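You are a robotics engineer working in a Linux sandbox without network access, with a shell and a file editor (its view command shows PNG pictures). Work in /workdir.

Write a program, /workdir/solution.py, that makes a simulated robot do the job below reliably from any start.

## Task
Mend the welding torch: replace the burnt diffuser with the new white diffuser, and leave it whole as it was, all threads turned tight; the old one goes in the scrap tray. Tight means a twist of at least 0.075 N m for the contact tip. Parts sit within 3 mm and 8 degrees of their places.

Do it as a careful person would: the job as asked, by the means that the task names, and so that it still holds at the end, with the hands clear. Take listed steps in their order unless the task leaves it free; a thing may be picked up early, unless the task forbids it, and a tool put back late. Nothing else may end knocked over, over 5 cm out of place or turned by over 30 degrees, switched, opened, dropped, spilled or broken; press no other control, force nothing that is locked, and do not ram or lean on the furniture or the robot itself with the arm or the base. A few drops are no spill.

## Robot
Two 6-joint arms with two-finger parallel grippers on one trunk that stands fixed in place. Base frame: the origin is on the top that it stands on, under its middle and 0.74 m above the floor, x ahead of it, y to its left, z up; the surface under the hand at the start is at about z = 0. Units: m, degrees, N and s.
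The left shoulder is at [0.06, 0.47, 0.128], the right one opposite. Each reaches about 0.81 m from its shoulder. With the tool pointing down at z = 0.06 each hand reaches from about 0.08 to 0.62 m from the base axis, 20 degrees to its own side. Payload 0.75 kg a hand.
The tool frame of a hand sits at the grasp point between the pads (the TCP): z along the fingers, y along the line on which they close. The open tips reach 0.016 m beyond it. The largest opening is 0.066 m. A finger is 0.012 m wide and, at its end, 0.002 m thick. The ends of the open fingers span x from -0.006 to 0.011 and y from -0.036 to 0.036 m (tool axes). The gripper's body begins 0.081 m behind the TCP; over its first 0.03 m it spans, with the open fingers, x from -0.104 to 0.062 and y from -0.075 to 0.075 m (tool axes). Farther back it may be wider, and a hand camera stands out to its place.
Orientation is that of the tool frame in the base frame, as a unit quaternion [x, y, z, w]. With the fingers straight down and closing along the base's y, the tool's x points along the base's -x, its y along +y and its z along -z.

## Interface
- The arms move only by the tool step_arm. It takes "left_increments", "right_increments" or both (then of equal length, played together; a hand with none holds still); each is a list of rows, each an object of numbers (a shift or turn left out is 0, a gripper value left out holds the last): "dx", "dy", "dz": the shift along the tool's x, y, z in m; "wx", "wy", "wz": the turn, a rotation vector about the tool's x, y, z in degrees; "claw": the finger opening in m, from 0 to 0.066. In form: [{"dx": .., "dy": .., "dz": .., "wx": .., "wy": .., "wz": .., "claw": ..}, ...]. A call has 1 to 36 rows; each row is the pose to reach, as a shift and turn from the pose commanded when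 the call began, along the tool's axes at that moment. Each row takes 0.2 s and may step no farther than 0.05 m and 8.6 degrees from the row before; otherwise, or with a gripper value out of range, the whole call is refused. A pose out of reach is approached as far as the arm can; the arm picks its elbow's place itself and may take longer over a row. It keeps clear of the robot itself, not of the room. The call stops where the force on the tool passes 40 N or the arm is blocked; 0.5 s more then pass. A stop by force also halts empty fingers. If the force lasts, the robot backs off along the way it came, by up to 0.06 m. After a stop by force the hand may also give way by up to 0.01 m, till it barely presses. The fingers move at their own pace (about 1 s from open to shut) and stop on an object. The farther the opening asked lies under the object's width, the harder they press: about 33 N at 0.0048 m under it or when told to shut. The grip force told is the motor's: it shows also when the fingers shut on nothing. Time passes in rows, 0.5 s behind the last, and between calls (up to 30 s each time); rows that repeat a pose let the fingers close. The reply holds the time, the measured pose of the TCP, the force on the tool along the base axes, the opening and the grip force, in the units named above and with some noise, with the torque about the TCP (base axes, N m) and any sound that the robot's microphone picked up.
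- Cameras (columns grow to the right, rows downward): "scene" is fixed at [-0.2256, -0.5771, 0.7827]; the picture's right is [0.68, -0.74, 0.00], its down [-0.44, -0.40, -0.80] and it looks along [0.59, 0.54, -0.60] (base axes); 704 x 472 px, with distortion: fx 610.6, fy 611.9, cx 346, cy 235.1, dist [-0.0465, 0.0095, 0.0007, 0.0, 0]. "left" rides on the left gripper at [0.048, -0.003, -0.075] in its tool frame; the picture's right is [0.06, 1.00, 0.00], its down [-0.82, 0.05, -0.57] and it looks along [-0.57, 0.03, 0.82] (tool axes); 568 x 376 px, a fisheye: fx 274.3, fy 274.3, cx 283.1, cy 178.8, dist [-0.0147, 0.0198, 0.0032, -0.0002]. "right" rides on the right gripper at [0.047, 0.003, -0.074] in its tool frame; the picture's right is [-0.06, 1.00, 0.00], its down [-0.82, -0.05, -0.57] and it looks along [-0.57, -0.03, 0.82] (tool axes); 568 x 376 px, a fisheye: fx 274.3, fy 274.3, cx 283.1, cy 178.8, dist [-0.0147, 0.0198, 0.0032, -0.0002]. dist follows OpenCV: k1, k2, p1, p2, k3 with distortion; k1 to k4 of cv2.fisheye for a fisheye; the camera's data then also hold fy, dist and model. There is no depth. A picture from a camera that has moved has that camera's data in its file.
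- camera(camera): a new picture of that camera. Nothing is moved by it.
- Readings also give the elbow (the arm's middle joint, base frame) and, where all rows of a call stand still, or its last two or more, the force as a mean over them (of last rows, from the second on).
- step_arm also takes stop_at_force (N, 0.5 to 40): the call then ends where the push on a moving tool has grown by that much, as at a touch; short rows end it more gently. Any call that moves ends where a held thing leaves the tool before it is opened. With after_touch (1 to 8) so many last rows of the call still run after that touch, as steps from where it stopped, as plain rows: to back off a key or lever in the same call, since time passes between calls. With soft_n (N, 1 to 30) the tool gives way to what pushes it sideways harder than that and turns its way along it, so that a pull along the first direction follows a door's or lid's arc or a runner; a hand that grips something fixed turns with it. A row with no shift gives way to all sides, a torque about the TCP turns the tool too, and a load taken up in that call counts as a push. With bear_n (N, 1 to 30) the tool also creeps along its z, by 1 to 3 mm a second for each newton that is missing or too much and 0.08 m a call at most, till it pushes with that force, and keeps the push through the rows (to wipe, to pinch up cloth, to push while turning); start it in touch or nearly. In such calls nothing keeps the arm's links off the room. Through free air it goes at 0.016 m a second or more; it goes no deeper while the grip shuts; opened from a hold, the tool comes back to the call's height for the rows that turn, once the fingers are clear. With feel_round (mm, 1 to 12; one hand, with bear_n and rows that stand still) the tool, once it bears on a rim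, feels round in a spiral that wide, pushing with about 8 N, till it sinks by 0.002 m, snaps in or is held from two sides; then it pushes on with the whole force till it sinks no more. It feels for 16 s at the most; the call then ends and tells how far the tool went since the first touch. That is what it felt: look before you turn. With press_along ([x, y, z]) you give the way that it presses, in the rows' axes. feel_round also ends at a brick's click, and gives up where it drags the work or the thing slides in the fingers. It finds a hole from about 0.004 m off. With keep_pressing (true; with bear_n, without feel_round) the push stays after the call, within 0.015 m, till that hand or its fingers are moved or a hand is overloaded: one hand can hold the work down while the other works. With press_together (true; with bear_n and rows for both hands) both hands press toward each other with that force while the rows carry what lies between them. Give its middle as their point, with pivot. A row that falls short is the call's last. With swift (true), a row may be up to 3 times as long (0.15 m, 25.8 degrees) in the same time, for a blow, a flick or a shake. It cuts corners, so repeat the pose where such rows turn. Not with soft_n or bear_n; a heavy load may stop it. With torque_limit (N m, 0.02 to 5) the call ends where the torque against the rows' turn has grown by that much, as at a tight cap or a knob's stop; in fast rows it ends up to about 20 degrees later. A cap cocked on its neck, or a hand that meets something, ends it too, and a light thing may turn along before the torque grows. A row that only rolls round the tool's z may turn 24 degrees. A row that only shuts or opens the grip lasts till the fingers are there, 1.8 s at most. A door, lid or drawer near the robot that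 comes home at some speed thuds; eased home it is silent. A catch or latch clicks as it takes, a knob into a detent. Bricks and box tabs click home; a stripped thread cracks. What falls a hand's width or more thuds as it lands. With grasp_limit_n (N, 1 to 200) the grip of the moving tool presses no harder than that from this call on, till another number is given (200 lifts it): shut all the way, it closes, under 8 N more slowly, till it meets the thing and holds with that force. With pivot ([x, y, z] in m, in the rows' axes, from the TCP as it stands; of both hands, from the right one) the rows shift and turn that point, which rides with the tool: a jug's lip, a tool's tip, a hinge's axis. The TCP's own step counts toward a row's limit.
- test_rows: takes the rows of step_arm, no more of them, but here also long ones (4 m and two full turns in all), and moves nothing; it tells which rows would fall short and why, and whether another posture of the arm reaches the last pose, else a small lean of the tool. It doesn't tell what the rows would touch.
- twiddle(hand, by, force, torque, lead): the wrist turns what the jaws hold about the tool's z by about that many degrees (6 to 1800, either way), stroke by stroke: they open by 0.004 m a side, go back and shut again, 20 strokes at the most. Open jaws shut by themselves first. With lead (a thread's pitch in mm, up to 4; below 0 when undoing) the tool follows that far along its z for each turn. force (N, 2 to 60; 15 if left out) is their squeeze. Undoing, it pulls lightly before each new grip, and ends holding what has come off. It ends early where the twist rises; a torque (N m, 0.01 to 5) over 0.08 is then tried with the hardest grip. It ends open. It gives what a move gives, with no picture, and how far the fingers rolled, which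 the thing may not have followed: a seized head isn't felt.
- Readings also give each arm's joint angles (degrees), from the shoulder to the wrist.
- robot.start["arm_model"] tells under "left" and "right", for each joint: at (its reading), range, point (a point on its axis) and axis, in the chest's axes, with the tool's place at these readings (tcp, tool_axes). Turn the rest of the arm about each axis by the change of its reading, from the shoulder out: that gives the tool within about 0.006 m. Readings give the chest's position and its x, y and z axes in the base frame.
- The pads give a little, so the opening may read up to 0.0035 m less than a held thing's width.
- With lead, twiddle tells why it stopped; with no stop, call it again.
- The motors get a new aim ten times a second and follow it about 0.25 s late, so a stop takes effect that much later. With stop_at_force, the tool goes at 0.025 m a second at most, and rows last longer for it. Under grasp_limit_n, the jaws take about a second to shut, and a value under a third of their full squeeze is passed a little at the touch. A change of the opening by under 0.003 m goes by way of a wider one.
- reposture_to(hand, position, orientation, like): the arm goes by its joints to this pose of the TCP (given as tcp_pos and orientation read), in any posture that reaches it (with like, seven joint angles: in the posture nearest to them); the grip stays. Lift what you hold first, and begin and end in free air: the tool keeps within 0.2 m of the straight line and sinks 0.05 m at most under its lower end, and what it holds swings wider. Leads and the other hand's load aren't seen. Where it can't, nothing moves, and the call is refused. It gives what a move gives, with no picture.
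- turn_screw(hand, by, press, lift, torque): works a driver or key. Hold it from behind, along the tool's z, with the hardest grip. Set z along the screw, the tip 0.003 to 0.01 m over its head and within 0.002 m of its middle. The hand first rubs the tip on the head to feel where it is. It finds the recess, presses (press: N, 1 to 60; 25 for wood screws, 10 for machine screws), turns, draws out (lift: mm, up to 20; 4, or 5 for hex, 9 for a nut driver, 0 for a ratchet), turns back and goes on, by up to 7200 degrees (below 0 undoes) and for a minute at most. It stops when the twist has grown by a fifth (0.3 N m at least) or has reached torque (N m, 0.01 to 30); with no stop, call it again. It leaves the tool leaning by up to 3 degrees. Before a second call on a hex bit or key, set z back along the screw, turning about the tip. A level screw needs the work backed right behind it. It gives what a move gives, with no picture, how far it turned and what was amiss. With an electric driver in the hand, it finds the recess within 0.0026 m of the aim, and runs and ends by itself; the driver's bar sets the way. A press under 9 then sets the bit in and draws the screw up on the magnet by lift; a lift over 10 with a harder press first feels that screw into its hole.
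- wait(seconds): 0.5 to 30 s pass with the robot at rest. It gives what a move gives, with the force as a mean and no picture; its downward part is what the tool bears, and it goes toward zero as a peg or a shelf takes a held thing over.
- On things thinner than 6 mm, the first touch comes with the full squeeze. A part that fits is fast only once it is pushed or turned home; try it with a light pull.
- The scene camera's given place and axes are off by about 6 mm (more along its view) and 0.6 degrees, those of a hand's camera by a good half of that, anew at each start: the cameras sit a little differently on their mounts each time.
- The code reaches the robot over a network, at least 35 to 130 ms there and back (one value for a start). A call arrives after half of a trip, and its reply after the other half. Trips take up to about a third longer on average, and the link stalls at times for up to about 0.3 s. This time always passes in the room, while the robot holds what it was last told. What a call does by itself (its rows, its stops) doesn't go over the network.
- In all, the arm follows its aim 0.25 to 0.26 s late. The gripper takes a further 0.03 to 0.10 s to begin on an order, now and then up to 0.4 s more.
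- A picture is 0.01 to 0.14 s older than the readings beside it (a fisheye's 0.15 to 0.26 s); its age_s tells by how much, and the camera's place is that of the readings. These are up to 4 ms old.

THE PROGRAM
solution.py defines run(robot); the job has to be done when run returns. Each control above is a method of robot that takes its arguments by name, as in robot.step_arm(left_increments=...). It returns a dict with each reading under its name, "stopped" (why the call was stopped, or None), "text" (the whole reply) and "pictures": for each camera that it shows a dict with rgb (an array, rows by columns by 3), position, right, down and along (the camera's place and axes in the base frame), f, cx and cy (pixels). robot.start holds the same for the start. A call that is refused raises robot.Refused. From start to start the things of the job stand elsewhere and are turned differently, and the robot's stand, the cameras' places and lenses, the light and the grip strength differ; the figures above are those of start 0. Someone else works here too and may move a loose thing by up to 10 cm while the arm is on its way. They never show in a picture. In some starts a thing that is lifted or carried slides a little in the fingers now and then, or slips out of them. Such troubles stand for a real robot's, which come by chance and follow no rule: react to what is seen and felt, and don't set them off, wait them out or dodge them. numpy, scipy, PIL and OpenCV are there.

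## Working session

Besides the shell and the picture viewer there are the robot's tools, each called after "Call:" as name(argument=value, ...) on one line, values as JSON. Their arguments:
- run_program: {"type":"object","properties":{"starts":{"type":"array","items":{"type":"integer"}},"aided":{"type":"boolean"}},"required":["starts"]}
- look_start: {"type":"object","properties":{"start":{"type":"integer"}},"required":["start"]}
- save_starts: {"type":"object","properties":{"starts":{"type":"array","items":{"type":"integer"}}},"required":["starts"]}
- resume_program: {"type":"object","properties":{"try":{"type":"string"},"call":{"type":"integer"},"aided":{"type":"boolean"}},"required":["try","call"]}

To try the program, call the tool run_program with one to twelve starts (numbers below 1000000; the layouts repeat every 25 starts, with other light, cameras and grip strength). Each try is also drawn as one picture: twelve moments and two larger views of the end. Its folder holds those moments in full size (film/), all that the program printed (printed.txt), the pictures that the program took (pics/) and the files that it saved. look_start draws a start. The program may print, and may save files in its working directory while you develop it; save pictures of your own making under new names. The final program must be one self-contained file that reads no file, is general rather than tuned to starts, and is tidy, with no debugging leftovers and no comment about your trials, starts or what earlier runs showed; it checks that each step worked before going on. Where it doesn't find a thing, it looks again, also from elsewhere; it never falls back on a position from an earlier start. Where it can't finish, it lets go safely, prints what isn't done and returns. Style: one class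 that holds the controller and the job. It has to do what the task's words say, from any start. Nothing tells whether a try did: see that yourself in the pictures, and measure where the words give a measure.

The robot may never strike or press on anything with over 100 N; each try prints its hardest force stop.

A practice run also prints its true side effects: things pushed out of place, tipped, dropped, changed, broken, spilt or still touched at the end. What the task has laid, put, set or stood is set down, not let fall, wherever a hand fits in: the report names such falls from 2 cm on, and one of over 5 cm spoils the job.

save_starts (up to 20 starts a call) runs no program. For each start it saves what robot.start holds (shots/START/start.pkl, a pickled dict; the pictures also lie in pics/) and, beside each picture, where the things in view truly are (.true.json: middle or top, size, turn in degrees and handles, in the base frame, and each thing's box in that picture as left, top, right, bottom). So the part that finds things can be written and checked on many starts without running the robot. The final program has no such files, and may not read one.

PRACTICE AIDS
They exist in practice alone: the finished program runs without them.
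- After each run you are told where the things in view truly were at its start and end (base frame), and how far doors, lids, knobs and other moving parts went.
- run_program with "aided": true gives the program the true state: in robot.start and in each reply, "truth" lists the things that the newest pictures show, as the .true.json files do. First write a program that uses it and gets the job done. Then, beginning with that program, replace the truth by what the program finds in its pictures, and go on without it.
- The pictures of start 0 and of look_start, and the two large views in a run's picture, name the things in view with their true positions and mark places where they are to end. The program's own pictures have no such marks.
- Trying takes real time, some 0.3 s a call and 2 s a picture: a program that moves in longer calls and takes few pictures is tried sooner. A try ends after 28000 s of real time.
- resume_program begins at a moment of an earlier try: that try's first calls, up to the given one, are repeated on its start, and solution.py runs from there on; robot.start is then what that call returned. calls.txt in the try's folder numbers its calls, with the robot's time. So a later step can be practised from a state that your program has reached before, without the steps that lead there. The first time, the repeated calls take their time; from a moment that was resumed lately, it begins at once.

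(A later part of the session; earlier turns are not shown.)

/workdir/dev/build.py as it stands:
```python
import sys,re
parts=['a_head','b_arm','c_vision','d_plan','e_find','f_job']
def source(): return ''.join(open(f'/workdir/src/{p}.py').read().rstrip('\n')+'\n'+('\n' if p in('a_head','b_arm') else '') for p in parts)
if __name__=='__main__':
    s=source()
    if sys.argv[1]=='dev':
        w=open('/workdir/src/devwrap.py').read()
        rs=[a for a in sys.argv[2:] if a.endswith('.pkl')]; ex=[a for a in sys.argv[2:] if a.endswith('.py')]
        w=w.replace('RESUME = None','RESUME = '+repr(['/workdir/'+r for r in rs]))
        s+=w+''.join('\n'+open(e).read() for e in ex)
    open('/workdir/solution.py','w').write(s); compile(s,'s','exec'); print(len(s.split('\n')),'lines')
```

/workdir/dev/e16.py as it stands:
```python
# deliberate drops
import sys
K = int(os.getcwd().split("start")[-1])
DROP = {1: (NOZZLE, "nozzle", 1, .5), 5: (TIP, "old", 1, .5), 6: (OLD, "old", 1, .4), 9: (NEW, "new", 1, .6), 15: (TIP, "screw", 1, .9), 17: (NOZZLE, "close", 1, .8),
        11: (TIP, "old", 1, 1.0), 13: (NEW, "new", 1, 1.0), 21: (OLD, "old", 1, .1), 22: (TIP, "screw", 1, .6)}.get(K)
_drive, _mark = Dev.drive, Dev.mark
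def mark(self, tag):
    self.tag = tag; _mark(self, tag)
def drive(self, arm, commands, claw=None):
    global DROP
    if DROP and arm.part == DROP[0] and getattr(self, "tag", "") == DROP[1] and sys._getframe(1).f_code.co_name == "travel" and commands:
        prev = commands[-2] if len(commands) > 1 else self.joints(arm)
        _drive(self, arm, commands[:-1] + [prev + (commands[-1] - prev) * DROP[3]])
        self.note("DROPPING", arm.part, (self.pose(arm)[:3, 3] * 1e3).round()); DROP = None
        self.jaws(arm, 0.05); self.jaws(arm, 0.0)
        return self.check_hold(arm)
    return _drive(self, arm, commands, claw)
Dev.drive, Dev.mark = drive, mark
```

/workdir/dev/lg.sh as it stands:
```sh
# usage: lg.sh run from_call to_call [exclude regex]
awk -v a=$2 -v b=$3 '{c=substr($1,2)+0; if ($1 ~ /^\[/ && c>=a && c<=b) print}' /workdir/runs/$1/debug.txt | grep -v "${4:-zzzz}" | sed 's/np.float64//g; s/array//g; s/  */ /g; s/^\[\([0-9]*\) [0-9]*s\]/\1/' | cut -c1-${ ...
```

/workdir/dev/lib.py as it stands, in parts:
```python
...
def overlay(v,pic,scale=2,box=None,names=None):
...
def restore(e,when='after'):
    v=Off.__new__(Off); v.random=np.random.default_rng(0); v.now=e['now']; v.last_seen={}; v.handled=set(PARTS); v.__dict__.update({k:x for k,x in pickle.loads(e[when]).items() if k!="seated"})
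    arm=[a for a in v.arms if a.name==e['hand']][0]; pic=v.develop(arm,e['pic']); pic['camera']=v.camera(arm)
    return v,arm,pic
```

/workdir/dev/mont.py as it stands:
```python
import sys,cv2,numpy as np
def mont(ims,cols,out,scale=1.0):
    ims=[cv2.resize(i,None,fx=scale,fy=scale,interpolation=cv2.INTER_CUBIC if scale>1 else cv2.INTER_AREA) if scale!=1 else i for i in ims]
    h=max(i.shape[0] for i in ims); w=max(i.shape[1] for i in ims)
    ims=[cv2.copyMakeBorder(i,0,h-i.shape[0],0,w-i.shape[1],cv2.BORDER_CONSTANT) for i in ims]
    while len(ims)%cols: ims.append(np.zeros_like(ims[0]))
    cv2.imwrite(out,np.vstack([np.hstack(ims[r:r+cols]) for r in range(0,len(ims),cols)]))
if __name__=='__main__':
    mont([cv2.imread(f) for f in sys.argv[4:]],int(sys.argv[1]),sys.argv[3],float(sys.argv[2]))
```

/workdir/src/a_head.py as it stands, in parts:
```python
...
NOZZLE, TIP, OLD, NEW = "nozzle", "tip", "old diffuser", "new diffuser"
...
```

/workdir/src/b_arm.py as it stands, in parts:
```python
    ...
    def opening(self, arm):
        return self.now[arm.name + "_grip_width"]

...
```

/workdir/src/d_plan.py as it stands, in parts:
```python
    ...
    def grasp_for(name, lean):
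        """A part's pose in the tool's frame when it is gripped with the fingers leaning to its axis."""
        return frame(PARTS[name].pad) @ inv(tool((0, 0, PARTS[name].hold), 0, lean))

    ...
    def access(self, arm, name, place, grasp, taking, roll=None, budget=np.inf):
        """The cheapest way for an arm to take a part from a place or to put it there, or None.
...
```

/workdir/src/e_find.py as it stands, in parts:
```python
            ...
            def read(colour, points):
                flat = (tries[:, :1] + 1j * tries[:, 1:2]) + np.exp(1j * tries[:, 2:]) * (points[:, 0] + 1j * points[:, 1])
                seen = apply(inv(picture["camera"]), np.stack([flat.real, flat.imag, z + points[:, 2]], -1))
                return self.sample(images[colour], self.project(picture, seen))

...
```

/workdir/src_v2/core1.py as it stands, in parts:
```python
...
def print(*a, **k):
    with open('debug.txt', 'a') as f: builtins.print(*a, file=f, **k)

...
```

Call:
run_program(starts=[1,5,6,9,15,17,0,14,7,18,19,20], aided=true)

```text
start 1: the program ran to its end; ended at 1798 s after 795 calls; force stops 0; side effects: none; picture: runs/025_start1/film.png
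truly, at the start (base frame, m): white diffuser middle [0.253, 0.089, 0.012], turned -171.0 degrees; contact tip middle [0.31, 0.05, 0.163], turned -90.0 degrees; gas nozzle middle [0.31, 0.05, 0.145], turned -90.0 degrees; torch scrap top [0.26, -0.19, 0.004], turned -90.0 degrees; scrap tray middle [0.26, -0.19, 0.015], turned -90.0 degrees; torch leaflet middle [0.512, -0.027, 0.133], turned -105.0 degrees
truly, at the end (base frame, m): white diffuser middle [0.31, 0.05, 0.137], turned -116.0 degrees; contact tip middle [0.31, 0.05, 0.163], turned 138.0 degrees; gas nozzle middle [0.377, 0.019, 0.014], turned -176.0 degrees; burnt diffuser middle [0.259, -0.188, 0.016], turned -102.0 degrees; torch scrap top [0.26, -0.19, 0.004], turned -90.0 degrees; scrap tray middle [0.26, -0.19, 0.015], turned -90.0 degrees
Trouble: the nozzle slipped out of the fingers
Trouble: the nozzle was not found
Trouble: the nozzle was not found
Trouble: the nozzle was not found
Trouble: the nozzle was not found
Trouble: the nozzle was not found
Trouble: not done yet: the nozzle isn't back on
Trouble: not done yet: the nozzle isn't back on
Trouble: not done yet: the nozzle isn't back on
Trouble: not done yet: the nozzle isn't back on
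Trouble: not done yet: the nozzle isn't back on
Trouble: not done yet: the nozzle isn't back on
Trouble: not done yet: the nozzle isn't back on
Trouble: not done yet: the nozzle isn't back on
Trouble: not done yet: the nozzle isn't back on
Not done: the nozzle isn't back on

start 5: the program ran to its end; ended at 407 s after 286 calls; force stops 0; side effects: none; picture: runs/025_start5/film.png
truly, at the start (base frame, m): white diffuser middle [0.32, 0.115, 0.026], turned -70.0 degrees; contact tip middle [0.36, -0.05, 0.163], turned -90.0 degrees; gas nozzle middle [0.36, -0.05, 0.145], turned -90.0 degrees; torch scrap top [0.31, -0.29, 0.004], turned -90.0 degrees; scrap tray middle [0.31, -0.29, 0.015], turned -90.0 degrees; torch leaflet middle [0.523, -0.098, 0.133], turned -94.0 degrees
truly, at the end (base frame, m): white diffuser middle [0.361, -0.05, 0.137], turned -84.0 degrees; contact tip middle [0.43, -0.339, 0.008], turned 95.0 degrees; gas nozzle middle [0.225, -0.049, 0.042], turned -67.0 degrees; burnt diffuser middle [0.312, -0.288, 0.016], turned -104.0 degrees; torch scrap top [0.31, -0.29, 0.004], turned -90.0 degrees; scrap tray middle [0.31, -0.29, 0.015], turned -90.0 degrees
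Trouble: the tip slipped out of the fingers
Trouble: the tip can't be brought back to the torch
Trouble: the tip can't be brought back to the torch
Trouble: the tip can't be brought back to the torch
Trouble: the tip can't be brought back to the torch
Trouble: the tip can't be brought back to the torch
Trouble: the tip can't be brought back to the torch
Trouble: the tip can't be brought back to the torch
Trouble: the tip can't be brought back to the torch
Trouble: the tip can't be brought back to the torch
Trouble: the tip can't be brought back to the torch
Trouble: the tip can't be brought back to the torch
Trouble: the tip can't be brought back to the torch
Trouble: the tip can't be brought back to the torch
Trouble: the tip can't be brought back to the torch
Not done: the tip isn't tightened; the nozzle isn't back on

start 6: the program ran to its end; ended at 711 s after 450 calls; force stops 0; side effects: none; picture: runs/025_start6/film.png
truly, at the start (base frame, m): white diffuser middle [0.35, 0.229, 0.012], turned -147.0 degrees; contact tip middle [0.31, 0.1, 0.163], turned -90.0 degrees; gas nozzle middle [0.31, 0.1, 0.145], turned -90.0 degrees; torch scrap top [0.26, -0.14, 0.004], turned -90.0 degrees; torch leaflet middle [0.547, 0.111, 0.133], turned -79.0 degrees
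truly, at the end (base frame, m): contact tip middle [0.31, 0.1, 0.163], turned 108.0 degrees; gas nozzle middle [0.31, 0.1, 0.145], turned -80.0 degrees; burnt diffuser middle [0.26, -0.139, 0.016], turned -103.0 degrees; torch scrap top [0.26, -0.14, 0.004], turned -90.0 degrees; scrap tray middle [0.26, -0.14, 0.015], turned -90.0 degrees
Trouble: the old diffuser slipped out of the fingers
The torch is mended.

start 9: the program ran to its end; ended at 585 s after 386 calls; force stops 0; side effects: none; picture: runs/025_start9/film.png
truly, at the start (base frame, m): white diffuser middle [0.33, 0.161, 0.012], turned -126.0 degrees; contact tip middle [0.31, 0.0, 0.163], turned -90.0 degrees; gas nozzle middle [0.31, 0.0, 0.145], turned -90.0 degrees; torch scrap top [0.26, -0.24, 0.004], turned -90.0 degrees; scrap tray middle [0.26, -0.24, 0.015], turned -90.0 degrees; torch leaflet middle [0.488, -0.003, 0.133], turned -95.0 degrees
truly, at the end (base frame, m): white diffuser middle [0.31, 0.001, 0.137], turned -128.0 degrees; contact tip middle [0.31, 0.0, 0.163], turned 126.0 degrees; gas nozzle middle [0.31, 0.001, 0.146], turned -95.0 degrees; burnt diffuser middle [0.261, -0.242, 0.016], turned -69.0 degrees; torch scrap top [0.26, -0.24, 0.004], turned -90.0 degrees; scrap tray middle [0.26, -0.24, 0.015], turned -90.0 degrees
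Trouble: the new diffuser slipped out of the fingers
The torch is mended.

start 15: the program ran to its end; ended at 428 s after 286 calls; force stops 0; side effects: none; picture: runs/025_start15/film.png
truly, at the start (base frame, m): white diffuser middle [0.096, 0.183, 0.012], turned 60.0 degrees; contact tip middle [0.21, 0.05, 0.163], turned -90.0 degrees; gas nozzle middle [0.21, 0.05, 0.145], turned -90.0 degrees; torch scrap top [0.16, -0.19, 0.004], turned -90.0 degrees; torch leaflet middle [0.47, 0.033, 0.133], turned -91.0 degrees; scrap tray middle [0.16, -0.19, 0.015], turned -90.0 degrees
truly, at the end (base frame, m): white diffuser middle [0.21, 0.051, 0.137], turned 56.0 degrees; contact tip middle [0.266, 0.126, 0.008], turned 158.0 degrees; gas nozzle middle [0.268, 0.163, 0.042], turned -77.0 degrees; burnt diffuser middle [0.158, -0.187, 0.016], turned 50.0 degrees; torch scrap top [0.16, -0.19, 0.004], turned -90.0 degrees; scrap tray middle [0.16, -0.19, 0.015], turned -90.0 degrees
Trouble: the tip slipped out of the fingers
Trouble: the tip can't be brought back to the torch
Trouble: the tip can't be brought back to the torch
Trouble: the tip can't be brought back to the torch
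Trouble: the tip can't be brought back to the torch
Trouble: the tip can't be brought back to the torch
Trouble: the tip can't be brought back to the torch
Trouble: the tip can't be brought back to the torch
Trouble: the tip can't be brought back to the torch
Trouble: the tip can't be brought back to the torch
Trouble: the tip can't be brought back to the torch
Trouble: the tip can't be brought back to the torch
Trouble: the tip can't be brought back to the torch
Trouble: the tip can't be brought back to the torch
Trouble: the tip can't be brought back to the torch
Not done: the tip isn't tightened; the nozzle isn't back on

start 17: the program ran to its end; ended at 963 s after 587 calls; force stops 0; side effects: none; picture: runs/025_start17/film.png
truly, at the start (base frame, m): white diffuser middle [0.297, 0.293, 0.012], turned 52.0 degrees; contact tip middle [0.26, 0.15, 0.163], turned -90.0 degrees; gas nozzle middle [0.26, 0.15, 0.145], turned -90.0 degrees; torch scrap top [0.21, -0.09, 0.004], turned -90.0 degrees; torch leaflet middle [0.478, 0.271, 0.133], turned -106.0 degrees
truly, at the end (base frame, m): gas nozzle middle [0.258, 0.151, 0.16], turned -77.0 degrees; burnt diffuser middle [0.21, -0.088, 0.016], turned 0.0 degrees; torch scrap top [0.21, -0.09, 0.004], turned -90.0 degrees; torch leaflet middle [0.478, 0.271, 0.133], turned -106.0 degrees
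Trouble: the tip doesn't go on
Trouble: the nozzle slipped out of the fingers
Trouble: not done yet: the nozzle isn't back on
Trouble: not done yet: the nozzle isn't back on
Trouble: not done yet: the nozzle isn't back on
Trouble: not done yet: the nozzle isn't back on
Trouble: not done yet: the nozzle isn't back on
Trouble: not done yet: the nozzle isn't back on
Trouble: not done yet: the nozzle isn't back on
Trouble: not done yet: the nozzle isn't back on
Trouble: not done yet: the nozzle isn't back on
Trouble: not done yet: the nozzle isn't back on
Trouble: not done yet: the nozzle isn't back on
Trouble: not done yet: the nozzle isn't back on
Trouble: not done yet: the nozzle isn't back on
Not done: the nozzle isn't back on

start 0: the program ran to its end; ended at 2467 s after 1594 calls; force stops 0; side effects: none; picture: runs/025_start0/film.png
truly, at the start (base frame, m): white diffuser middle [0.354, 0.126, 0.02], turned -41.0 degrees; contact tip middle [0.31, 0.15, 0.163], turned -90.0 degrees; gas nozzle middle [0.31, 0.15, 0.145], turned -90.0 degrees; torch scrap top [0.26, -0.09, 0.004], turned -90.0 degrees; torch leaflet middle [0.513, 0.069, 0.133], turned -92.0 degrees
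truly, at the end (base frame, m): white diffuser middle [0.378, 0.115, 0.009], turned -79.0 degrees; contact tip middle [0.31, 0.15, 0.168], turned -30.0 degrees; gas nozzle middle [0.177, 0.138, 0.042], turned -113.0 degrees; burnt diffuser middle [0.259, -0.088, 0.016], turned 19.0 degrees; torch scrap top [0.26, -0.09, 0.004], turned -90.0 degrees
Trouble: the fingers missed the new diffuser
Trouble: one hand alone can't swap the diffusers
Trouble: one hand alone can't swap the diffusers
Trouble: one hand alone can't swap the diffusers
Trouble: one hand alone can't swap the diffusers
Trouble: one hand alone can't swap the diffusers
Trouble: one hand alone can't swap the diffusers
Trouble: one hand alone can't swap the diffusers
Trouble: one hand alone can't swap the diffusers
Trouble: one hand alone can't swap the diffusers
Trouble: one hand alone can't swap the diffusers
Trouble: one hand alone can't swap the diffusers
Trouble: one hand alone can't swap the diffusers
Trouble: one hand alone can't swap the diffusers
Trouble: one hand alone can't swap the diffusers
Not done: the new diffuser isn't on; the tip isn't tightened; the nozzle isn't back on

start 14: the program ran to its end; ended at 641 s after 420 calls; force stops 0; side effects: none; picture: runs/025_start14/film.png
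truly, at the start (base frame, m): white diffuser middle [0.257, 0.003, 0.02], turned 95.0 degrees; contact tip middle [0.26, 0.1, 0.163], turned -90.0 degrees; gas nozzle middle [0.26, 0.1, 0.145], turned -90.0 degrees; torch scrap top [0.21, -0.14, 0.004], turned -90.0 degrees; torch leaflet middle [0.429, 0.115, 0.133], turned -93.0 degrees; scrap tray middle [0.21, -0.14, 0.015], turned -90.0 degrees
truly, at the end (base frame, m): contact tip middle [0.26, 0.1, 0.163], turned 105.0 degrees; gas nozzle middle [0.26, 0.1, 0.145], turned -128.0 degrees; burnt diffuser middle [0.21, -0.137, 0.016], turned -140.0 degrees; torch scrap top [0.21, -0.14, 0.004], turned -90.0 degrees; scrap tray middle [0.21, -0.14, 0.015], turned -90.0 degrees
Trouble: the left arm was stopped
Trouble: the nozzle slipped out of the fingers
The torch is mended.

start 7: the program ran to its end; ended at 627 s after 384 calls; force stops 0; side effects: none; picture: runs/025_start7/film.png
truly, at the start (base frame, m): white diffuser middle [0.283, 0.08, 0.012], turned 94.0 degrees; contact tip middle [0.26, 0.0, 0.163], turned -90.0 degrees; gas nozzle middle [0.26, 0.0, 0.145], turned -90.0 degrees; torch scrap top [0.21, -0.24, 0.004], turned -90.0 degrees; torch leaflet middle [0.48, -0.098, 0.133], turned -97.0 degrees; scrap tray middle [0.21, -0.24, 0.015], turned -90.0 degrees
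truly, at the end (base frame, m): contact tip middle [0.26, 0.0, 0.162], turned 62.0 degrees; gas nozzle middle [0.26, -0.001, 0.145], turned -101.0 degrees; burnt diffuser middle [0.215, -0.241, 0.016], turned -102.0 degrees; torch scrap top [0.21, -0.24, 0.004], turned -90.0 degrees; scrap tray middle [0.21, -0.24, 0.015], turned -90.0 degrees
The torch is mended.

start 18: the program ran to its end; ended at 805 s after 540 calls; force stops 0; side effects: none; picture: runs/025_start18/film.png
truly, at the start (base frame, m): white diffuser middle [0.281, 0.05, 0.012], turned 22.0 degrees; contact tip middle [0.26, 0.0, 0.163], turned -90.0 degrees; gas nozzle middle [0.26, 0.0, 0.145], turned -90.0 degrees; torch scrap top [0.21, -0.24, 0.004], turned -90.0 degrees; scrap tray middle [0.21, -0.24, 0.015], turned -90.0 degrees; torch leaflet middle [0.54, 0.039, 0.133], turned -90.0 degrees
truly, at the end (base frame, m): white diffuser middle [0.26, 0.0, 0.137], turned -79.0 degrees; contact tip middle [0.26, 0.0, 0.163], turned 150.0 degrees; gas nozzle middle [0.26, 0.0, 0.145], turned -95.0 degrees; burnt diffuser middle [0.209, -0.238, 0.016], turned -74.0 degrees; torch scrap top [0.21, -0.24, 0.004], turned -90.0 degrees; scrap tray middle [0.21, -0.24, 0.015], turned -90.0 degrees
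Trouble: the new diffuser doesn't go on
The torch is mended.

start 19: the program ran to its end; ended at 673 s after 442 calls; force stops 0; side effects: none; picture: runs/025_start19/film.png
truly, at the start (base frame, m): white diffuser middle [0.264, 0.22, 0.012], turned -4.0 degrees; contact tip middle [0.36, 0.05, 0.163], turned -90.0 degrees; gas nozzle middle [0.36, 0.05, 0.145], turned -90.0 degrees; torch scrap top [0.31, -0.19, 0.004], turned -90.0 degrees; scrap tray middle [0.31, -0.19, 0.015], turned -90.0 degrees; torch leaflet middle [0.55, 0.161, 0.133], turned -91.0 degrees
truly, at the end (base frame, m): contact tip middle [0.36, 0.05, 0.162], turned 61.0 degrees; gas nozzle middle [0.361, 0.05, 0.146], turned -83.0 degrees; burnt diffuser middle [0.312, -0.19, 0.016], turned -100.0 degrees; torch scrap top [0.31, -0.19, 0.004], turned -90.0 degrees; scrap tray middle [0.31, -0.19, 0.015], turned -90.0 degrees
The torch is mended.

start 20: the program ran to its end; ended at 625 s after 420 calls; force stops 0; side effects: none; picture: runs/025_start20/film.png
truly, at the start (base frame, m): white diffuser middle [0.344, 0.162, 0.012], turned -3.0 degrees; contact tip middle [0.31, 0.05, 0.163], turned -90.0 degrees; gas nozzle middle [0.31, 0.05, 0.145], turned -90.0 degrees; torch scrap top [0.26, -0.19, 0.004], turned -90.0 degrees; torch leaflet middle [0.522, 0.129, 0.133], turned -96.0 degrees; scrap tray middle [0.26, -0.19, 0.015], turned -90.0 degrees
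truly, at the end (base frame, m): contact tip middle [0.31, 0.05, 0.163], turned 149.0 degrees; gas nozzle middle [0.31, 0.05, 0.145], turned -97.0 degrees; burnt diffuser middle [0.26, -0.187, 0.016], turned -99.0 degrees; torch scrap top [0.26, -0.19, 0.004], turned -90.0 degrees; scrap tray middle [0.26, -0.19, 0.015], turned -90.0 degrees
The torch is mended.
```

```bash
cd /workdir
F='s/np.float64//g; s/array//g; s/  */ /g'
for s in 5 15 1; do echo == $s; grep -A400 DROPPING runs/025_start$s/debug.txt | grep "DROPPING\|tour\|TRUE\|trouble\|spotted\|carry" | sed "$F" | cut -c1-150 | head -14; done
```

```text
== 5
[145 220s] DROPPING tip [ 35. -282. 278.]
[147 222s] trouble the tip slipped out of the fingers
[152 229s] TRUE tip [ 70. -289. 8.] tilt 96 yaw 95.0 | mine-true None
[152 229s] tour tip 0.7 [ 47.8 -291. 7. ]
[155 236s] tour tip 0.83 [ 47.3 -291.8 7.4]
[155 236s] carry old diffuser right 0 0.02 [ -49. -241. 4.]
[173 260s] TRUE old diffuser [ -80. -238. 240.] tilt 0 yaw -143.0 | mine-true (([-0.5, -1.4, 0.6]), 0.1)
[173 260s] spotted tray 0.82 [ -52. -241.5 0. ] [-0. 0. 1.]
[176 264s] TRUE old diffuser [ -48. -241. 52.] tilt 1 yaw -104.0 | mine-true (([-1. , -2.2, -0.8]), 0.2)
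[192 282s] TRUE old diffuser [ -48. -238. 16.] tilt 0 yaw -104.0 | mine-true (([-4. , -3.5, 0. ]), 0.0)
[192 282s] spotted old diffuser 0.98 [ -48.6 -240.3 2.3] [-0. -0. 1.]
[195 286s] spotted tray 0.75 [ -52. -241.7 0. ] [-0. 0. 1.]
[195 286s] carry new diffuser right 25 0.43 [ 0. 0. 125.]
[198 293s] spotted new diffuser 1.07 [-40.2 164.8 14.5] [-0. 0. 1.]
== 15
[238 353s] DROPPING tip [ 46. 46. 235.]
[240 355s] trouble the tip slipped out of the fingers
[252 369s] TRUE tip [56. 76. 8.] tilt 90 yaw 158.0 | mine-true None
[252 369s] tour tip 0.87 [47.9 55.5 7.4]
[252 369s] trouble the tip can't be brought back to the torch
[259 380s] trouble the tip can't be brought back to the torch
[261 383s] trouble the tip can't be brought back to the torch
[263 386s] trouble the tip can't be brought back to the torch
[265 390s] trouble the tip can't be brought back to the torch
[267 393s] trouble the tip can't be brought back to the torch
[269 396s] trouble the tip can't be brought back to the torch
[271 400s] trouble the tip can't be brought back to the torch
[273 403s] trouble the tip can't be brought back to the torch
[275 407s] trouble the tip can't be brought back to the torch
== 1
[60 103s] DROPPING nozzle [ 64. 50. 211.]
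[62 105s] trouble the nozzle slipped out of the fingers
[73 118s] TRUE nozzle [ 67. -31. 14.] tilt 90 yaw -176.0 | mine-true None
[73 118s] tour nozzle 0.6 None
[76 127s] tour nozzle 0.6 None
[80 141s] tour nozzle 0.6 None
[83 150s] tour nozzle 0.6 None
[87 163s] tour nozzle 0.6 None
[90 172s] tour nozzle 0.6 None
[93 180s] tour nozzle 0.6 None
[96 189s] tour nozzle 0.6 None
[99 197s] tour nozzle 0.6 None
[102 205s] tour nozzle 0.6 None
[106 218s] tour nozzle 0.6 None
```

```bash
cd /workdir && F='s/np.float64//g; s/array//g; s/  */ /g'; echo == 17; grep -A400 DROPPING runs/025_start17/debug.txt | grep "DROPPING\|tour\|TRUE\|trouble\|spotted\|carry" | sed "$F" | cut -c1-150 | head -8; echo == 0;  W=170 bash dev/lg.sh 025_start0 23 70 "search\|locate\|refine" | head -50
```

```text
== 17
[481 695s] DROPPING nozzle [ -1. -2. 271.]
[483 698s] trouble the nozzle slipped out of the fingers
[488 704s] TRUE nozzle [ -2. 1. 160.] tilt 3 yaw -77.0 | mine-true None
[488 704s] tour nozzle 0.6 None
[491 714s] tour nozzle 0.6 None
[495 729s] tour nozzle 0.6 None
[498 738s] tour nozzle 0.6 None
[502 751s] tour nozzle 0.6 None
== 0
23 LOOK 5 right True tcp [-11.1 -92.7 243.6] err [ 2.2 0.4 -0.7 3.5 -0.5 4. ]
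23 MARK surveyed call 23 cpu 5
23 carry new diffuser left 15 2.34 [-135. -9. 0.]
23 travel right 0 0 0.85 1.0 [ 7. -33. 115. -4. 100. 5.]
24 travel left 0 1 0.85 0.42 [ 44. 30. 81. 18. 75. -118.]
27 LOOK 6 left True tcp [ 53. -39.2 63.8] err [ 1.9 -0.2 0.4 -3.6 1.4 0.9]
27 spotted new diffuser 1.0 [ 45. -24.3 8.3] [0. 0. 1.]
27 settle [-0.15 0.18 0.18] [-1.81 0.13 0.7 ]
28 settle [-0.08 -0.12 0.15] [-0.42 0.43 0.65]
29 feed [-12. 12.1 20.8] [-0.2 0.8] [3.95, -3.8, 0.38]
30 feed [-12. 12.9 7.9] [ 0.6 -0.5] [-4.87, 4.44, 0.58]
31 feed [-7.9 7.6 0.4] [-1.1 0.9] [-2.71, 3.04, 1.83]
31 settle [0.03 0.02 0.37] [-1.13 0.86 -0.37]
32 settle [ 0.01 -0.02 0.69] [-0.86 0.58 0.32]
33 settle [-0.25 -0.38 0.8 ] [ 0.54 -0.41 0.1 ]
34 grip new diffuser 0.0
34 trouble the fingers missed the new diffuser
38 feed [12. 8.4 36.6] [ 0.6 -0.8] [1.09, -1.4, -3.89]
39 feed [12. 13.5 23.2] [ 0.5 -0.1] [-0.36, 0.42, -4.28]
40 feed [12. 13.7 9.5] [-0.3 -1. ] [-0.26, 0.56, -4.18]
41 feed [9.5 8.7 0.8] [-0.5 -0.1] [0.02, 0.55, -4.08]
42 travel left 2 1 0.85 0.46 [52. 15. 67. 4. 97. 52.]
45 LOOK 7 left True tcp [ 16.3 -26.5 245.8] err [ 2.1 -0.2 0.3 -3.5 1.5 1. ]
45 TRUE new diffuser [ 68. -35. 9.] tilt 90 yaw -79.0 | mine-true None
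45 tour new diffuser 0.66 [ 57.3 -38.2 9.6]
45 travel left 0 0 0.85 1.0 [ 46. 23. 55. 3. 101. -134.]
48 LOOK 8 left True tcp [ 72.2 -22.7 246.5] err [ 2. -0.1 0.3 -3.5 1.4 0.9]
48 tour new diffuser 0.66 [ 57.3 -38.2 9.6]
48 travel left 0 0 0.85 1.0 [-11. -33. 114. 3. 98. -10.]
49 travel right 0 0 0.85 1.0 [-65. 32. 46. -3. 83. -71.]
52 LOOK 9 right True tcp [ -23. -100.9 227.8] err [ 2.2 0.4 -0.8 3.3 -0.4 4.1]
52 tour new diffuser 0.71 [ 81.8 -32.6 9.3]
52 travel right 0 0 0.85 1.0 [-59. 19. 72. -5. 61. 116.]
55 LOOK 10 right True tcp [ 20.1 -140.9 220.2] err [ 2.5 0.3 -0.5 3.4 -0.4 4.2]
55 tour new diffuser 0.71 [ 81.8 -32.6 9.3]
55 travel right 0 0 0.85 1.0 [ 7. -33. 114. -3. 100. 5.]
56 travel left 0 0 0.85 1.0 [56. 11. 73. 4. 95. 56.]
59 LOOK 11 left True tcp [-21.9 -30.2 249.2] err [ 2.2 -0.1 0.4 -3.5 1.5 1.1]
59 tour new diffuser 0.71 [ 81.8 -32.6 9.3]
59 travel left 0 0 0.85 1.0 [ 50. 17. 64. 3. 98. -130.]
62 LOOK 12 left True tcp [ 34.1 -24.7 247.3] err [ 2.1 -0.1 0.3 -3.6 1.4 1. ]
62 tour new diffuser 0.79 [ 56.9 -37.8 9.9]
62 MARK nozzle call 62 cpu 40
62 carry nozzle left 0 0.04 [-135. -9. 0.]
62 travel left 0 0 0.85 1.0 [51. 9. 72. 4. 97. 2.]
65 LOOK 13 left True tcp [ -1.4 0.5 262.5] err [ 2.1 -0.3 0.4 -3.5 1.5 1.1]
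65 settle [0.09 0.07 0.27] [ 2.03 -1.28 -0.53]
66 settle [ 0.53 0.52 -0.23] [0.44 0.35 0.55]
67 feed [-12. 11.2 95.2] [0.5 0.1] [3.64, -4.9, 4.11]
68 feed [-12. 11.2 84.1] [-0.4 -0.9] [3.82, -3.91, 3.84]
```

```bash
cd /workdir && F='s/np.float64//g; s/array//g; s/  */ /g'; grep -v "search\|locate\|refine\|settle" runs/025_start14/debug.txt | grep -B14 -A16 "nozzle slipped" | sed "$F" | cut -c1-150; echo; echo == 17 tip; grep -v "search\|locate\|travel\|settle" runs/025_start17/debug.txt | sed -n '/MARK screw/,/trouble/p' | grep "rim\|TRUE\|LOOK\|refine\|trouble" | sed "$F" | cut -c1-130 | head -30
```

```text
[332 505s] feed [-12. 11.5 36.3] [ 0.3 -0.3] [0.5, -0.33, 3.14]
[333 507s] feed [-12. 11.9 24.4] [-0.3 0. ] [0.59, -0.61, 3.25]
[334 508s] feed [-12. 12. 12.4] [ 0.5 -0.1] [0.33, -0.59, 3.16]
[335 509s] feed [-12. 13.8 -1.3] [ 0.5 -0.2] [0.02, 0.33, 2.58]
[336 510s] grip nozzle 0.0263
[337 511s] feed [10. 9.1 50.9] [ 0.1 -0.5] [1.13, -3.58, -4.65]
[338 512s] feed [10. 10.8 40.1] [-0.2 0.3] [0.34, -0.78, -6.05]
[339 514s] feed [10. 10.4 29.7] [-0.1 -0.6] [-0.09, -0.9, -6.25]
[340 515s] feed [10. 11. 18.7] [-0.3 0.8] [0.45, -0.87, -5.56]
[341 516s] feed [10. 11.5 7.2] [ 0.5 -0.5] [0.2, -0.52, -5.81]
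[342 517s] feed [7.2 6.4 0.8] [ 0.2 -0.3] [-0.01, -0.93, -6.03]
[342 517s] travel left 0 1 0.85 1.0 [ 59. 13. 67. 4. 102. 2.]
[343 517s] TEXT step_arm stopped in row 9 (left hand): the held thing left the tool; the commanded pose is now the measured one ['stopped in row 9 (le
[345 521s] trouble the left arm was stopped
[346 522s] trouble the nozzle slipped out of the fingers
[347 523s] travel left 0 0 0.85 1.0 [65. 11. 73. 4. 99. 67.]
[350 527s] LOOK 26 left True tcp [-42.2 -12.3 247.3] err [ 2.6 0.4 -0.2 -3.9 -2.2 -0.5]
[350 527s] TRUE nozzle [-88. 9. 42.] tilt 0 yaw -122.0 | mine-true None
[350 527s] tour nozzle 0.6 None
[350 527s] travel left 0 0 0.85 1.0 [ 58. 16. 66. 4. 101. -120.]
[353 536s] LOOK 27 left True tcp [ 14.9 -8.3 248. ] err [ 2.5 0.5 -0.3 -4. -2.2 -0.6]
[353 536s] tour nozzle 0.6 None
[353 536s] travel left 0 0 0.85 1.0 [-12. -33. 114. 4. 101. -9.]
[354 545s] travel right 0 0 0.85 1.0 [-74. 35. 35. -1. 101. -73.]
[357 552s] LOOK 28 right True tcp [-55.4 -47. 240.4] err [-0.1 0.3 0.2 1.4 -1.5 -0.6]
[357 552s] tour nozzle 0.83 [-88. 8.5 0.7]
[357 552s] MARK close call 357 cpu 55
[357 552s] carry nozzle left 0 0.05 [ 0. 0. 103.]
[357 552s] travel right 0 0 0.85 1.0 [ 10. -33. 114. -1. 101. 10.]
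[358 560s] travel left 0 0 0.85 0.73 [ 70. 7. 104. 4. 71. 17.]
[361 565s] LOOK 29 left True tcp [-89.4 5.8 113. ] err [ 2.7 0.6 -0.3 -4. -2.2 -0.7]

== 17 tip
[265 385s] refine left 162 174 13 25 [ 0.13 -0.03 -0.09] [ 1. -0.3 -0.7]
[265 385s] LOOK 25 left True tcp [ -3.1 0.2 222.9] err [-1.4 0.1 -0. 2. -2. -0.1]
[265 385s] TRUE tip [ -4. -1. 212.] tilt 0 yaw 150.0 | mine-true (([0.5, 0.5, 1.7]), 0.3)
[274 396s] rim 0.6
[278 399s] refine left 180 187 27 34 [-0.06 -0.07 -0.01] [ 0.4 -0.3 -0.3]
[278 399s] LOOK 26 left True tcp [ -4.8 2.4 186.4] err [-1.3 0.1 -0. 1.9 -2. -0.1]
[278 399s] TRUE tip [ -5. 2. 176.] tilt 1 yaw 150.0 | mine-true (([-0.3, -0.1, 0.6]), 0.7)
[288 411s] refine left 182 192 27 37 [ 0.01 -0.05 -0.05] [-0.1 0.2 0. ]
[288 411s] LOOK 27 left True tcp [ 0.7 0.4 186.7] err [-1.3 0.1 -0. 1.9 -2. -0.1]
[288 411s] TRUE tip [ 0. 0. 175.] tilt 0 yaw 150.0 | mine-true (([ 0.3, -0.2, 1.9]), 0.1)
[297 422s] refine left 185 196 29 39 [ 0. -0. 0.06] [ 0.2 -0.4 -0. ]
[297 422s] LOOK 28 left True tcp [ -0.5 0.9 187.9] err [-1.3 0.1 -0. 1.9 -2. -0.1]
[297 422s] TRUE tip [ -1. 0. 176.] tilt 0 yaw 150.0 | mine-true (([0.1, 0.3, 2.1]), 0.4)
[311 438s] refine left 187 196 27 35 [-0.04 -0.02 0.02] [ 0. -0. 0.1]
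[311 438s] LOOK 29 left True tcp [ 1.3 2. 188.1] err [-1.3 0.1 -0. 1.9 -2. -0.1]
[311 438s] TRUE tip [ 1. 1. 176.] tilt 0 yaw 150.0 | mine-true (([-0.1, 0.4, 2.3]), 0.2)
[322 451s] refine left 180 192 26 37 [-0.01 0.02 -0.01] [ 0.1 -0.1 -0.1]
[322 451s] LOOK 30 left True tcp [ -0.6 -1. 186.6] err [-1.3 0.1 -0. 1.9 -2. -0.1]
[322 451s] TRUE tip [ -1. -1. 174.] tilt 0 yaw 150.0 | mine-true (([-0.1, -0.6, 2.8]), 0.4)
[331 461s] refine left 182 191 24 33 [ 0. -0.01 -0.02] [-0. -0.1 -0.1]
[331 461s] LOOK 31 left True tcp [ -1. 1.1 188.8] err [-1.3 0.1 -0. 1.9 -2. -0.1]
[331 461s] TRUE tip [ -1. 1. 176.] tilt 1 yaw 150.0 | mine-true (([-0.5, -0.4, 3. ]), 0.4)
[345 478s] refine left 189 199 29 39 [-0.02 0.02 -0. ] [0.1 0.2 0.1]
[345 478s] LOOK 32 left True tcp [ 2.8 0.2 186.6] err [-1.3 0.1 -0. 1.8 -2. -0.1]
[345 478s] TRUE tip [ 3. 0. 173.] tilt 0 yaw 150.0 | mine-true (([-0.6, -0.4, 3.8]), 0.3)
[357 492s] refine left 176 188 22 33 [ 0.02 -0.01 -0.01] [ 0.1 -0.1 -0.1]
[357 492s] LOOK 33 left True tcp [ 1.7 2.9 188. ] err [-1.3 0.1 -0. 1.9 -2. -0.1]
[357 492s] TRUE tip [ 2. 3. 175.] tilt 0 yaw 150.0 | mine-true (([-0.8, -0.7, 3.2]), 0.2)
[366 504s] trouble the tip doesn't go on
[376 514s] refine left 176 188 16 25 [-0.02 -0.01 -0.02] [-0.1 0.1 0.1]
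```

```bash
cd /workdir && F='s/np.float64//g; s/array//g; s/  */ /g'; echo == 18 new; grep -v "search\|locate\|travel\|settle" runs/025_start18/debug.txt | sed -n '/MARK new/,/MARK screw/p' | grep "carry\|grip\|GRASP\|TRUE new\|trouble\|spotted\|MARK" | sed "$F" | cut -c1-130 | head -30
```

```text
== 18 new
[201 313s] MARK new call 201 cpu 38
[201 313s] carry new diffuser left -25 1.84 [ 0. 0. 125.]
[204 325s] spotted new diffuser 0.74 [20.9 50.2 0.3] [0. 0. 1.]
[215 340s] grip new diffuser 0.0173
[224 352s] TRUE new diffuser [ 7. 0. 176.] tilt 0 yaw -17.0 | mine-true (([-5.8, -0.4, 0.4]), 0.1)
[228 356s] TRUE new diffuser [ 6. 1. 165.] tilt 1 yaw -18.0 | mine-true (([-5.7, -0.6, 0.4]), 0.6)
[239 369s] TRUE new diffuser [ 6. 1. 167.] tilt 1 yaw -16.0 | mine-true (([-5.7, -0.7, 0.3]), 0.3)
[245 376s] TRUE new diffuser [ 5. 1. 165.] tilt 1 yaw -16.0 | mine-true (([-5.2, -0.1, 0.9]), 0.4)
[259 393s] TRUE new diffuser [ 7. 1. 166.] tilt 0 yaw -16.0 | mine-true (([-5.6, 0.2, 0.8]), 0.3)
[273 410s] TRUE new diffuser [ 4. -1. 167.] tilt 1 yaw -15.0 | mine-true (([-5.8, -0.1, 0.9]), 0.9)
[285 424s] TRUE new diffuser [ 6. 2. 168.] tilt 1 yaw -15.0 | mine-true (([-5.5, -0.7, 0. ]), 0.4)
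[296 437s] TRUE new diffuser [ 6. -1. 166.] tilt 1 yaw -17.0 | mine-true (([-5.2, -0.5, 0.8]), 0.4)
[306 448s] TRUE new diffuser [ 9. 1. 167.] tilt 0 yaw -16.0 | mine-true (([-5.8, -0.6, -0.1]), 0.4)
[314 459s] trouble the new diffuser doesn't go on
[325 473s] TRUE new diffuser [ 56. 103. 45.] tilt 1 yaw -66.0 | mine-true (([-3.9, 4.6, -0.2]), 0.2)
[339 489s] TRUE new diffuser [ 57. 103. 12.] tilt 0 yaw -66.0 | mine-true (([-3.8, 3.8, 0. ]), 0.0)
[339 489s] spotted new diffuser 0.74 [ 57.4 102.9 -0.9] [-0. 0. 1.]
[339 489s] MARK new call 339 cpu 56
[339 489s] carry new diffuser left 0 0.05 [ 0. 0. 125.]
[342 493s] spotted new diffuser 1.01 [ 57.1 102.3 -1.4] [-0. 0. 1.]
[348 502s] grip new diffuser 0.0182
[354 509s] TRUE new diffuser [ 2. 2. 181.] tilt 0 yaw -78.0 | mine-true (([0.1, 0.7, 0.1]), 0.5)
[358 514s] TRUE new diffuser [ 0. 0. 166.] tilt 0 yaw -79.0 | mine-true (([-0.5, 0.2, 0.2]), 0.5)
[376 535s] spotted new diffuser 1.02 [ -0.4 0.8 126. ] [-0. 0. 1.]
[376 535s] MARK screw call 376 cpu 61
```

```bash
cd /workdir && bash dev/lg.sh 025_start17 270 300 "search\|locate\|refine\|travel\|LOOK"; echo ...; bash dev/lg.sh 025_start17 376 440 "search\|locate\|refine\|travel\|LOOK\|settle" | tail -22
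```

```text
270 feed [-4. 2.6 16.8] [-0.1 0.8] [2.44, -4.26, 2.32]
271 feed [-4. 4.3 12.5] [0.4 0.1] [2.43, -4.44, 2.12]
272 feed [-4. 2.2 10.3] [-0.5 -0. ] [1.91, -3.24, 2.37]
273 feed [-4. 2.8 7.6] [-0.8 0.3] [3.19, -3.15, 9.62]
274 feed [-4. -0. 7.6] [-0.7 0.4] [3.71, -3.83, 16.98]
274 rim 0.6
275 feed [5. 0.9 4.1] [0.7 0.5] [-3.83, 5.9, -3.44]
276 feed [4.1 3.3 0.8] [0.8 0.2] [-1.06, 3.14, -4.41]
278 TRUE tip [ -5. 2. 176.] tilt 1 yaw 150.0 | mine-true (([-0.3, -0.1, 0.6]), 0.7)
278 settle [-0.42 -0.54 0.23] [ 5.53 -2.02 -0.59]
279 settle [-0.2 -0.05 0.1 ] [-0.56 0.68 -1.5 ]
280 settle [-0.56 -0.26 0.1 ] [-0.25 0.19 -0.16]
281 feed [-3. 2.6 11.7] [-0.2 0.5] [2.11, -4.01, 1.58]
282 feed [-3. 3.4 8.3] [-0. -0.2] [2.4, -3.91, 1.58]
283 feed [-3. 0.1 8.2] [-0.1 -0.1] [2.33, -3.88, 9.0]
284 feed [-3. 0. 8.2] [-0.2 0. ] [2.25, -3.09, 11.31]
285 feed [5. 3.2 3.8] [ 0.4 -0.3] [-1.06, 1.52, -9.37]
286 feed [3.8 3.1 0.7] [0.1 0.1] [-1.85, 1.81, -4.47]
288 TRUE tip [ 0. 0. 175.] tilt 0 yaw 150.0 | mine-true (([ 0.3, -0.2, 1.9]), 0.1)
288 settle [ 0.04 -0.11 0.04] [-0.27 0.22 -0.86]
289 feed [-3. 0.3 14.6] [-0.1 -0.4] [-0.62, 0.63, 1.25]
290 feed [-3. 2.5 12.1] [-0.1 -0. ] [-0.23, 0.87, 1.36]
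291 feed [-3. 3.9 8.2] [-0.1 -0.3] [2.45, -4.22, 2.64]
292 feed [-3. 0.1 8.1] [-0.2 -0.2] [3.02, -3.87, 8.81]
293 feed [-3. 0. 8.1] [-0.2 -0.1] [3.12, -3.7, 10.59]
294 feed [5. 5.2 1.8] [ 0.2 -0.7] [2.68, -3.9, -5.03]
295 feed [ 1.8 3. -1.2] [ 0.7 -0.5] [-3.36, 5.52, -3.15]
297 TRUE tip [ -1. 0. 176.] tilt 0 yaw 150.0 | mine-true (([0.1, 0.3, 2.1]), 0.4)
297 settle [ 0.42 -0.1 -0.06] [ 1.73 1.2 -2.11]
298 settle [-0.27 -0. 0.06] [0.7 0.15 0.33]
299 settle [-0.39 0.11 0.1 ] [ 0.37 -0.2 0.45]
300 settle [-0.18 0.34 0.09] [-0.67 0.52 0.43]
...
383 feed [-4. 1. 10.4] [0.2 0.7] [2.3, -3.39, 8.45]
384 feed [-4. 0. 10.3] [0.1 0.7] [3.07, -5.12, 9.67]
384 rim 3.3
385 feed [5. 4.9 0.1] [ 0.4 -0.3] [-3.6, 5.49, -3.45]
387 TRUE tip [ -4. 3. 177.] tilt 0 yaw 150.0 | mine-true (([-0.8, -0.6, 0.1]), 0.1)
395 feed [-3. 3.6 10.6] [-0. 0.2] [2.46, -4.37, 1.77]
396 feed [-3. 2.2 8.4] [-0.5 0.4] [-0.55, 1.24, 0.56]
397 feed [-3. 2.2 6.1] [0.5 0.6] [-1.36, 2.53, 4.47]
398 feed [-3. 0. 6.1] [0.6 0.5] [-2.79, 4.83, 3.96]
399 feed [-3. 0.1 6. ] [0.5 0.6] [0.91, -1.46, 9.4]
400 feed [-3. 0.1 6. ] [0.3 0.7] [1.66, -3.41, 11.34]
401 wind 120 False -2.5 0.037
402 feed [ 4. -0. 8.] [0.9 1.4] [-2.78, 2.29, -9.35]
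403 feed [4. 0.1 7.9] [1. 1.2] [-1.67, 0.08, -20.73]
411 grip tip 0.0141
413 wind 240 False -121.9 0.048
419 grip tip 0.0141
421 wind 240 False -120.5 0.03
427 grip tip 0.0141
429 wind 240 False -120.6 0.003
435 grip tip 0.0141
437 wind 240 False -120.1 0.02
```

```bash
cd /workdir && python3 - <<'EOF'
import glob,re
for f in sorted(glob.glob('runs/02[35]_*/debug.txt')):
    L=[re.sub(' +',' ',l) for l in open(f)]; out=[]
    for i,l in enumerate(L):
        if '] rim' in l:
            rim=float(l.split()[-1]); fr=float(re.findall(r'-?\d+\.?\d*',L[i-1].split('] [')[-1])[2]) 
            lefts=[]; last=None
            for m in L[i+1:]:
                if 'feed [-3.' in m or 'feed [ -3.' in m: last=m
                elif last and 'feed' not in m or (last and 'feed [5' in m):
                    lefts.append(round(10.1-float(re.findall(r'-?\d+\.?\d*',last.split('feed')[1])[2]),1)); last=None
                if 'wind' in m or 'spotted' in m or 'trouble' in m: break
            out.append(f"{rim}({fr:.0f}N)>{lefts}")
    print(f.split('/')[1][:3],f.split('/')[1][9:],' '.join(out[:5]))
EOF
```

```text
023 0 -0.5(12N)>[3.7] -0.9(10N)>[3.9] -0.0(10N)>[4.0] -0.6(10N)>[4.0] -1.4(11N)>[3.4]
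023 10 -0.7(10N)>[3.2]
023 12 -0.6(10N)>[3.4]
023 14 
023 16 1.9(20N)>[3.6]
023 2 1.4(12N)>[3.6]
023 3 -0.4(12N)>[3.7]
023 4 -0.4(11N)>[3.7]
023 7 2.1(11N)>[4.1]
023 8 1.6(11N)>[3.9]
025 0 -0.6(10N)>[3.5] -0.7(14N)>[0.4, 0.2, 0.4, 4.2] -0.5(11N)>[0.5, 1.6, 1.7, 4.1] -1.3(13N)>[3.8] -1.3(11N)>[3.7]
025 1 1.3(11N)>[3.3]
025 14 2.9(13N)>[3.6]
025 15 
025 17 0.6(17N)>[1.9, 2.0, 1.8, 1.6, 1.2, 0.9, -3.3, -2.9] 3.3(10N)>[4.1]
025 18 2.8(12N)>[3.7]
025 19 1.1(18N)>[3.5]
025 20 -0.4(13N)>[3.6]
025 5 
025 6 -0.7(12N)>[3.2]
025 7 0.6(10N)>[3.8]
025 9 -0.6(12N)>[3.7]
```

```bash
cd /workdir && cat > /tmp/a.py <<'EOF'
exec(open('/workdir/dev/lib.py').read())
log=pickle.load(open('/workdir/runs/025_start0/log.pkl','rb'))
v,arm,pic=restore(log[6],'before')
a=v.access(arm,NEW,v.places[NEW],v.grasp_for(NEW,15),True)
print(a.cost,a.opening,a.away,a.pose, v.opening(arm))
ims=[]
for i in (6,7,9,12):
    v,arm,pic=restore(log[i]); ims.append(overlay(v,pic,2,(134,0,434,260)))
cv2.imwrite('/workdir/v/a.png',np.vstack([np.hstack(ims[:2]),np.hstack(ims[2:])]))
EOF
python3 /tmp/a.py
```

```text
1.9927959552505383 0.065 [0.     0.     0.0335] [[ 0.8941  0.3786 -0.2392  0.051 ]
 [ 0.3657 -0.9256 -0.098  -0.039 ]
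 [-0.2585  0.0001 -0.966   0.0299]
 [ 0.      0.      0.      1.    ]] 0.0659
```

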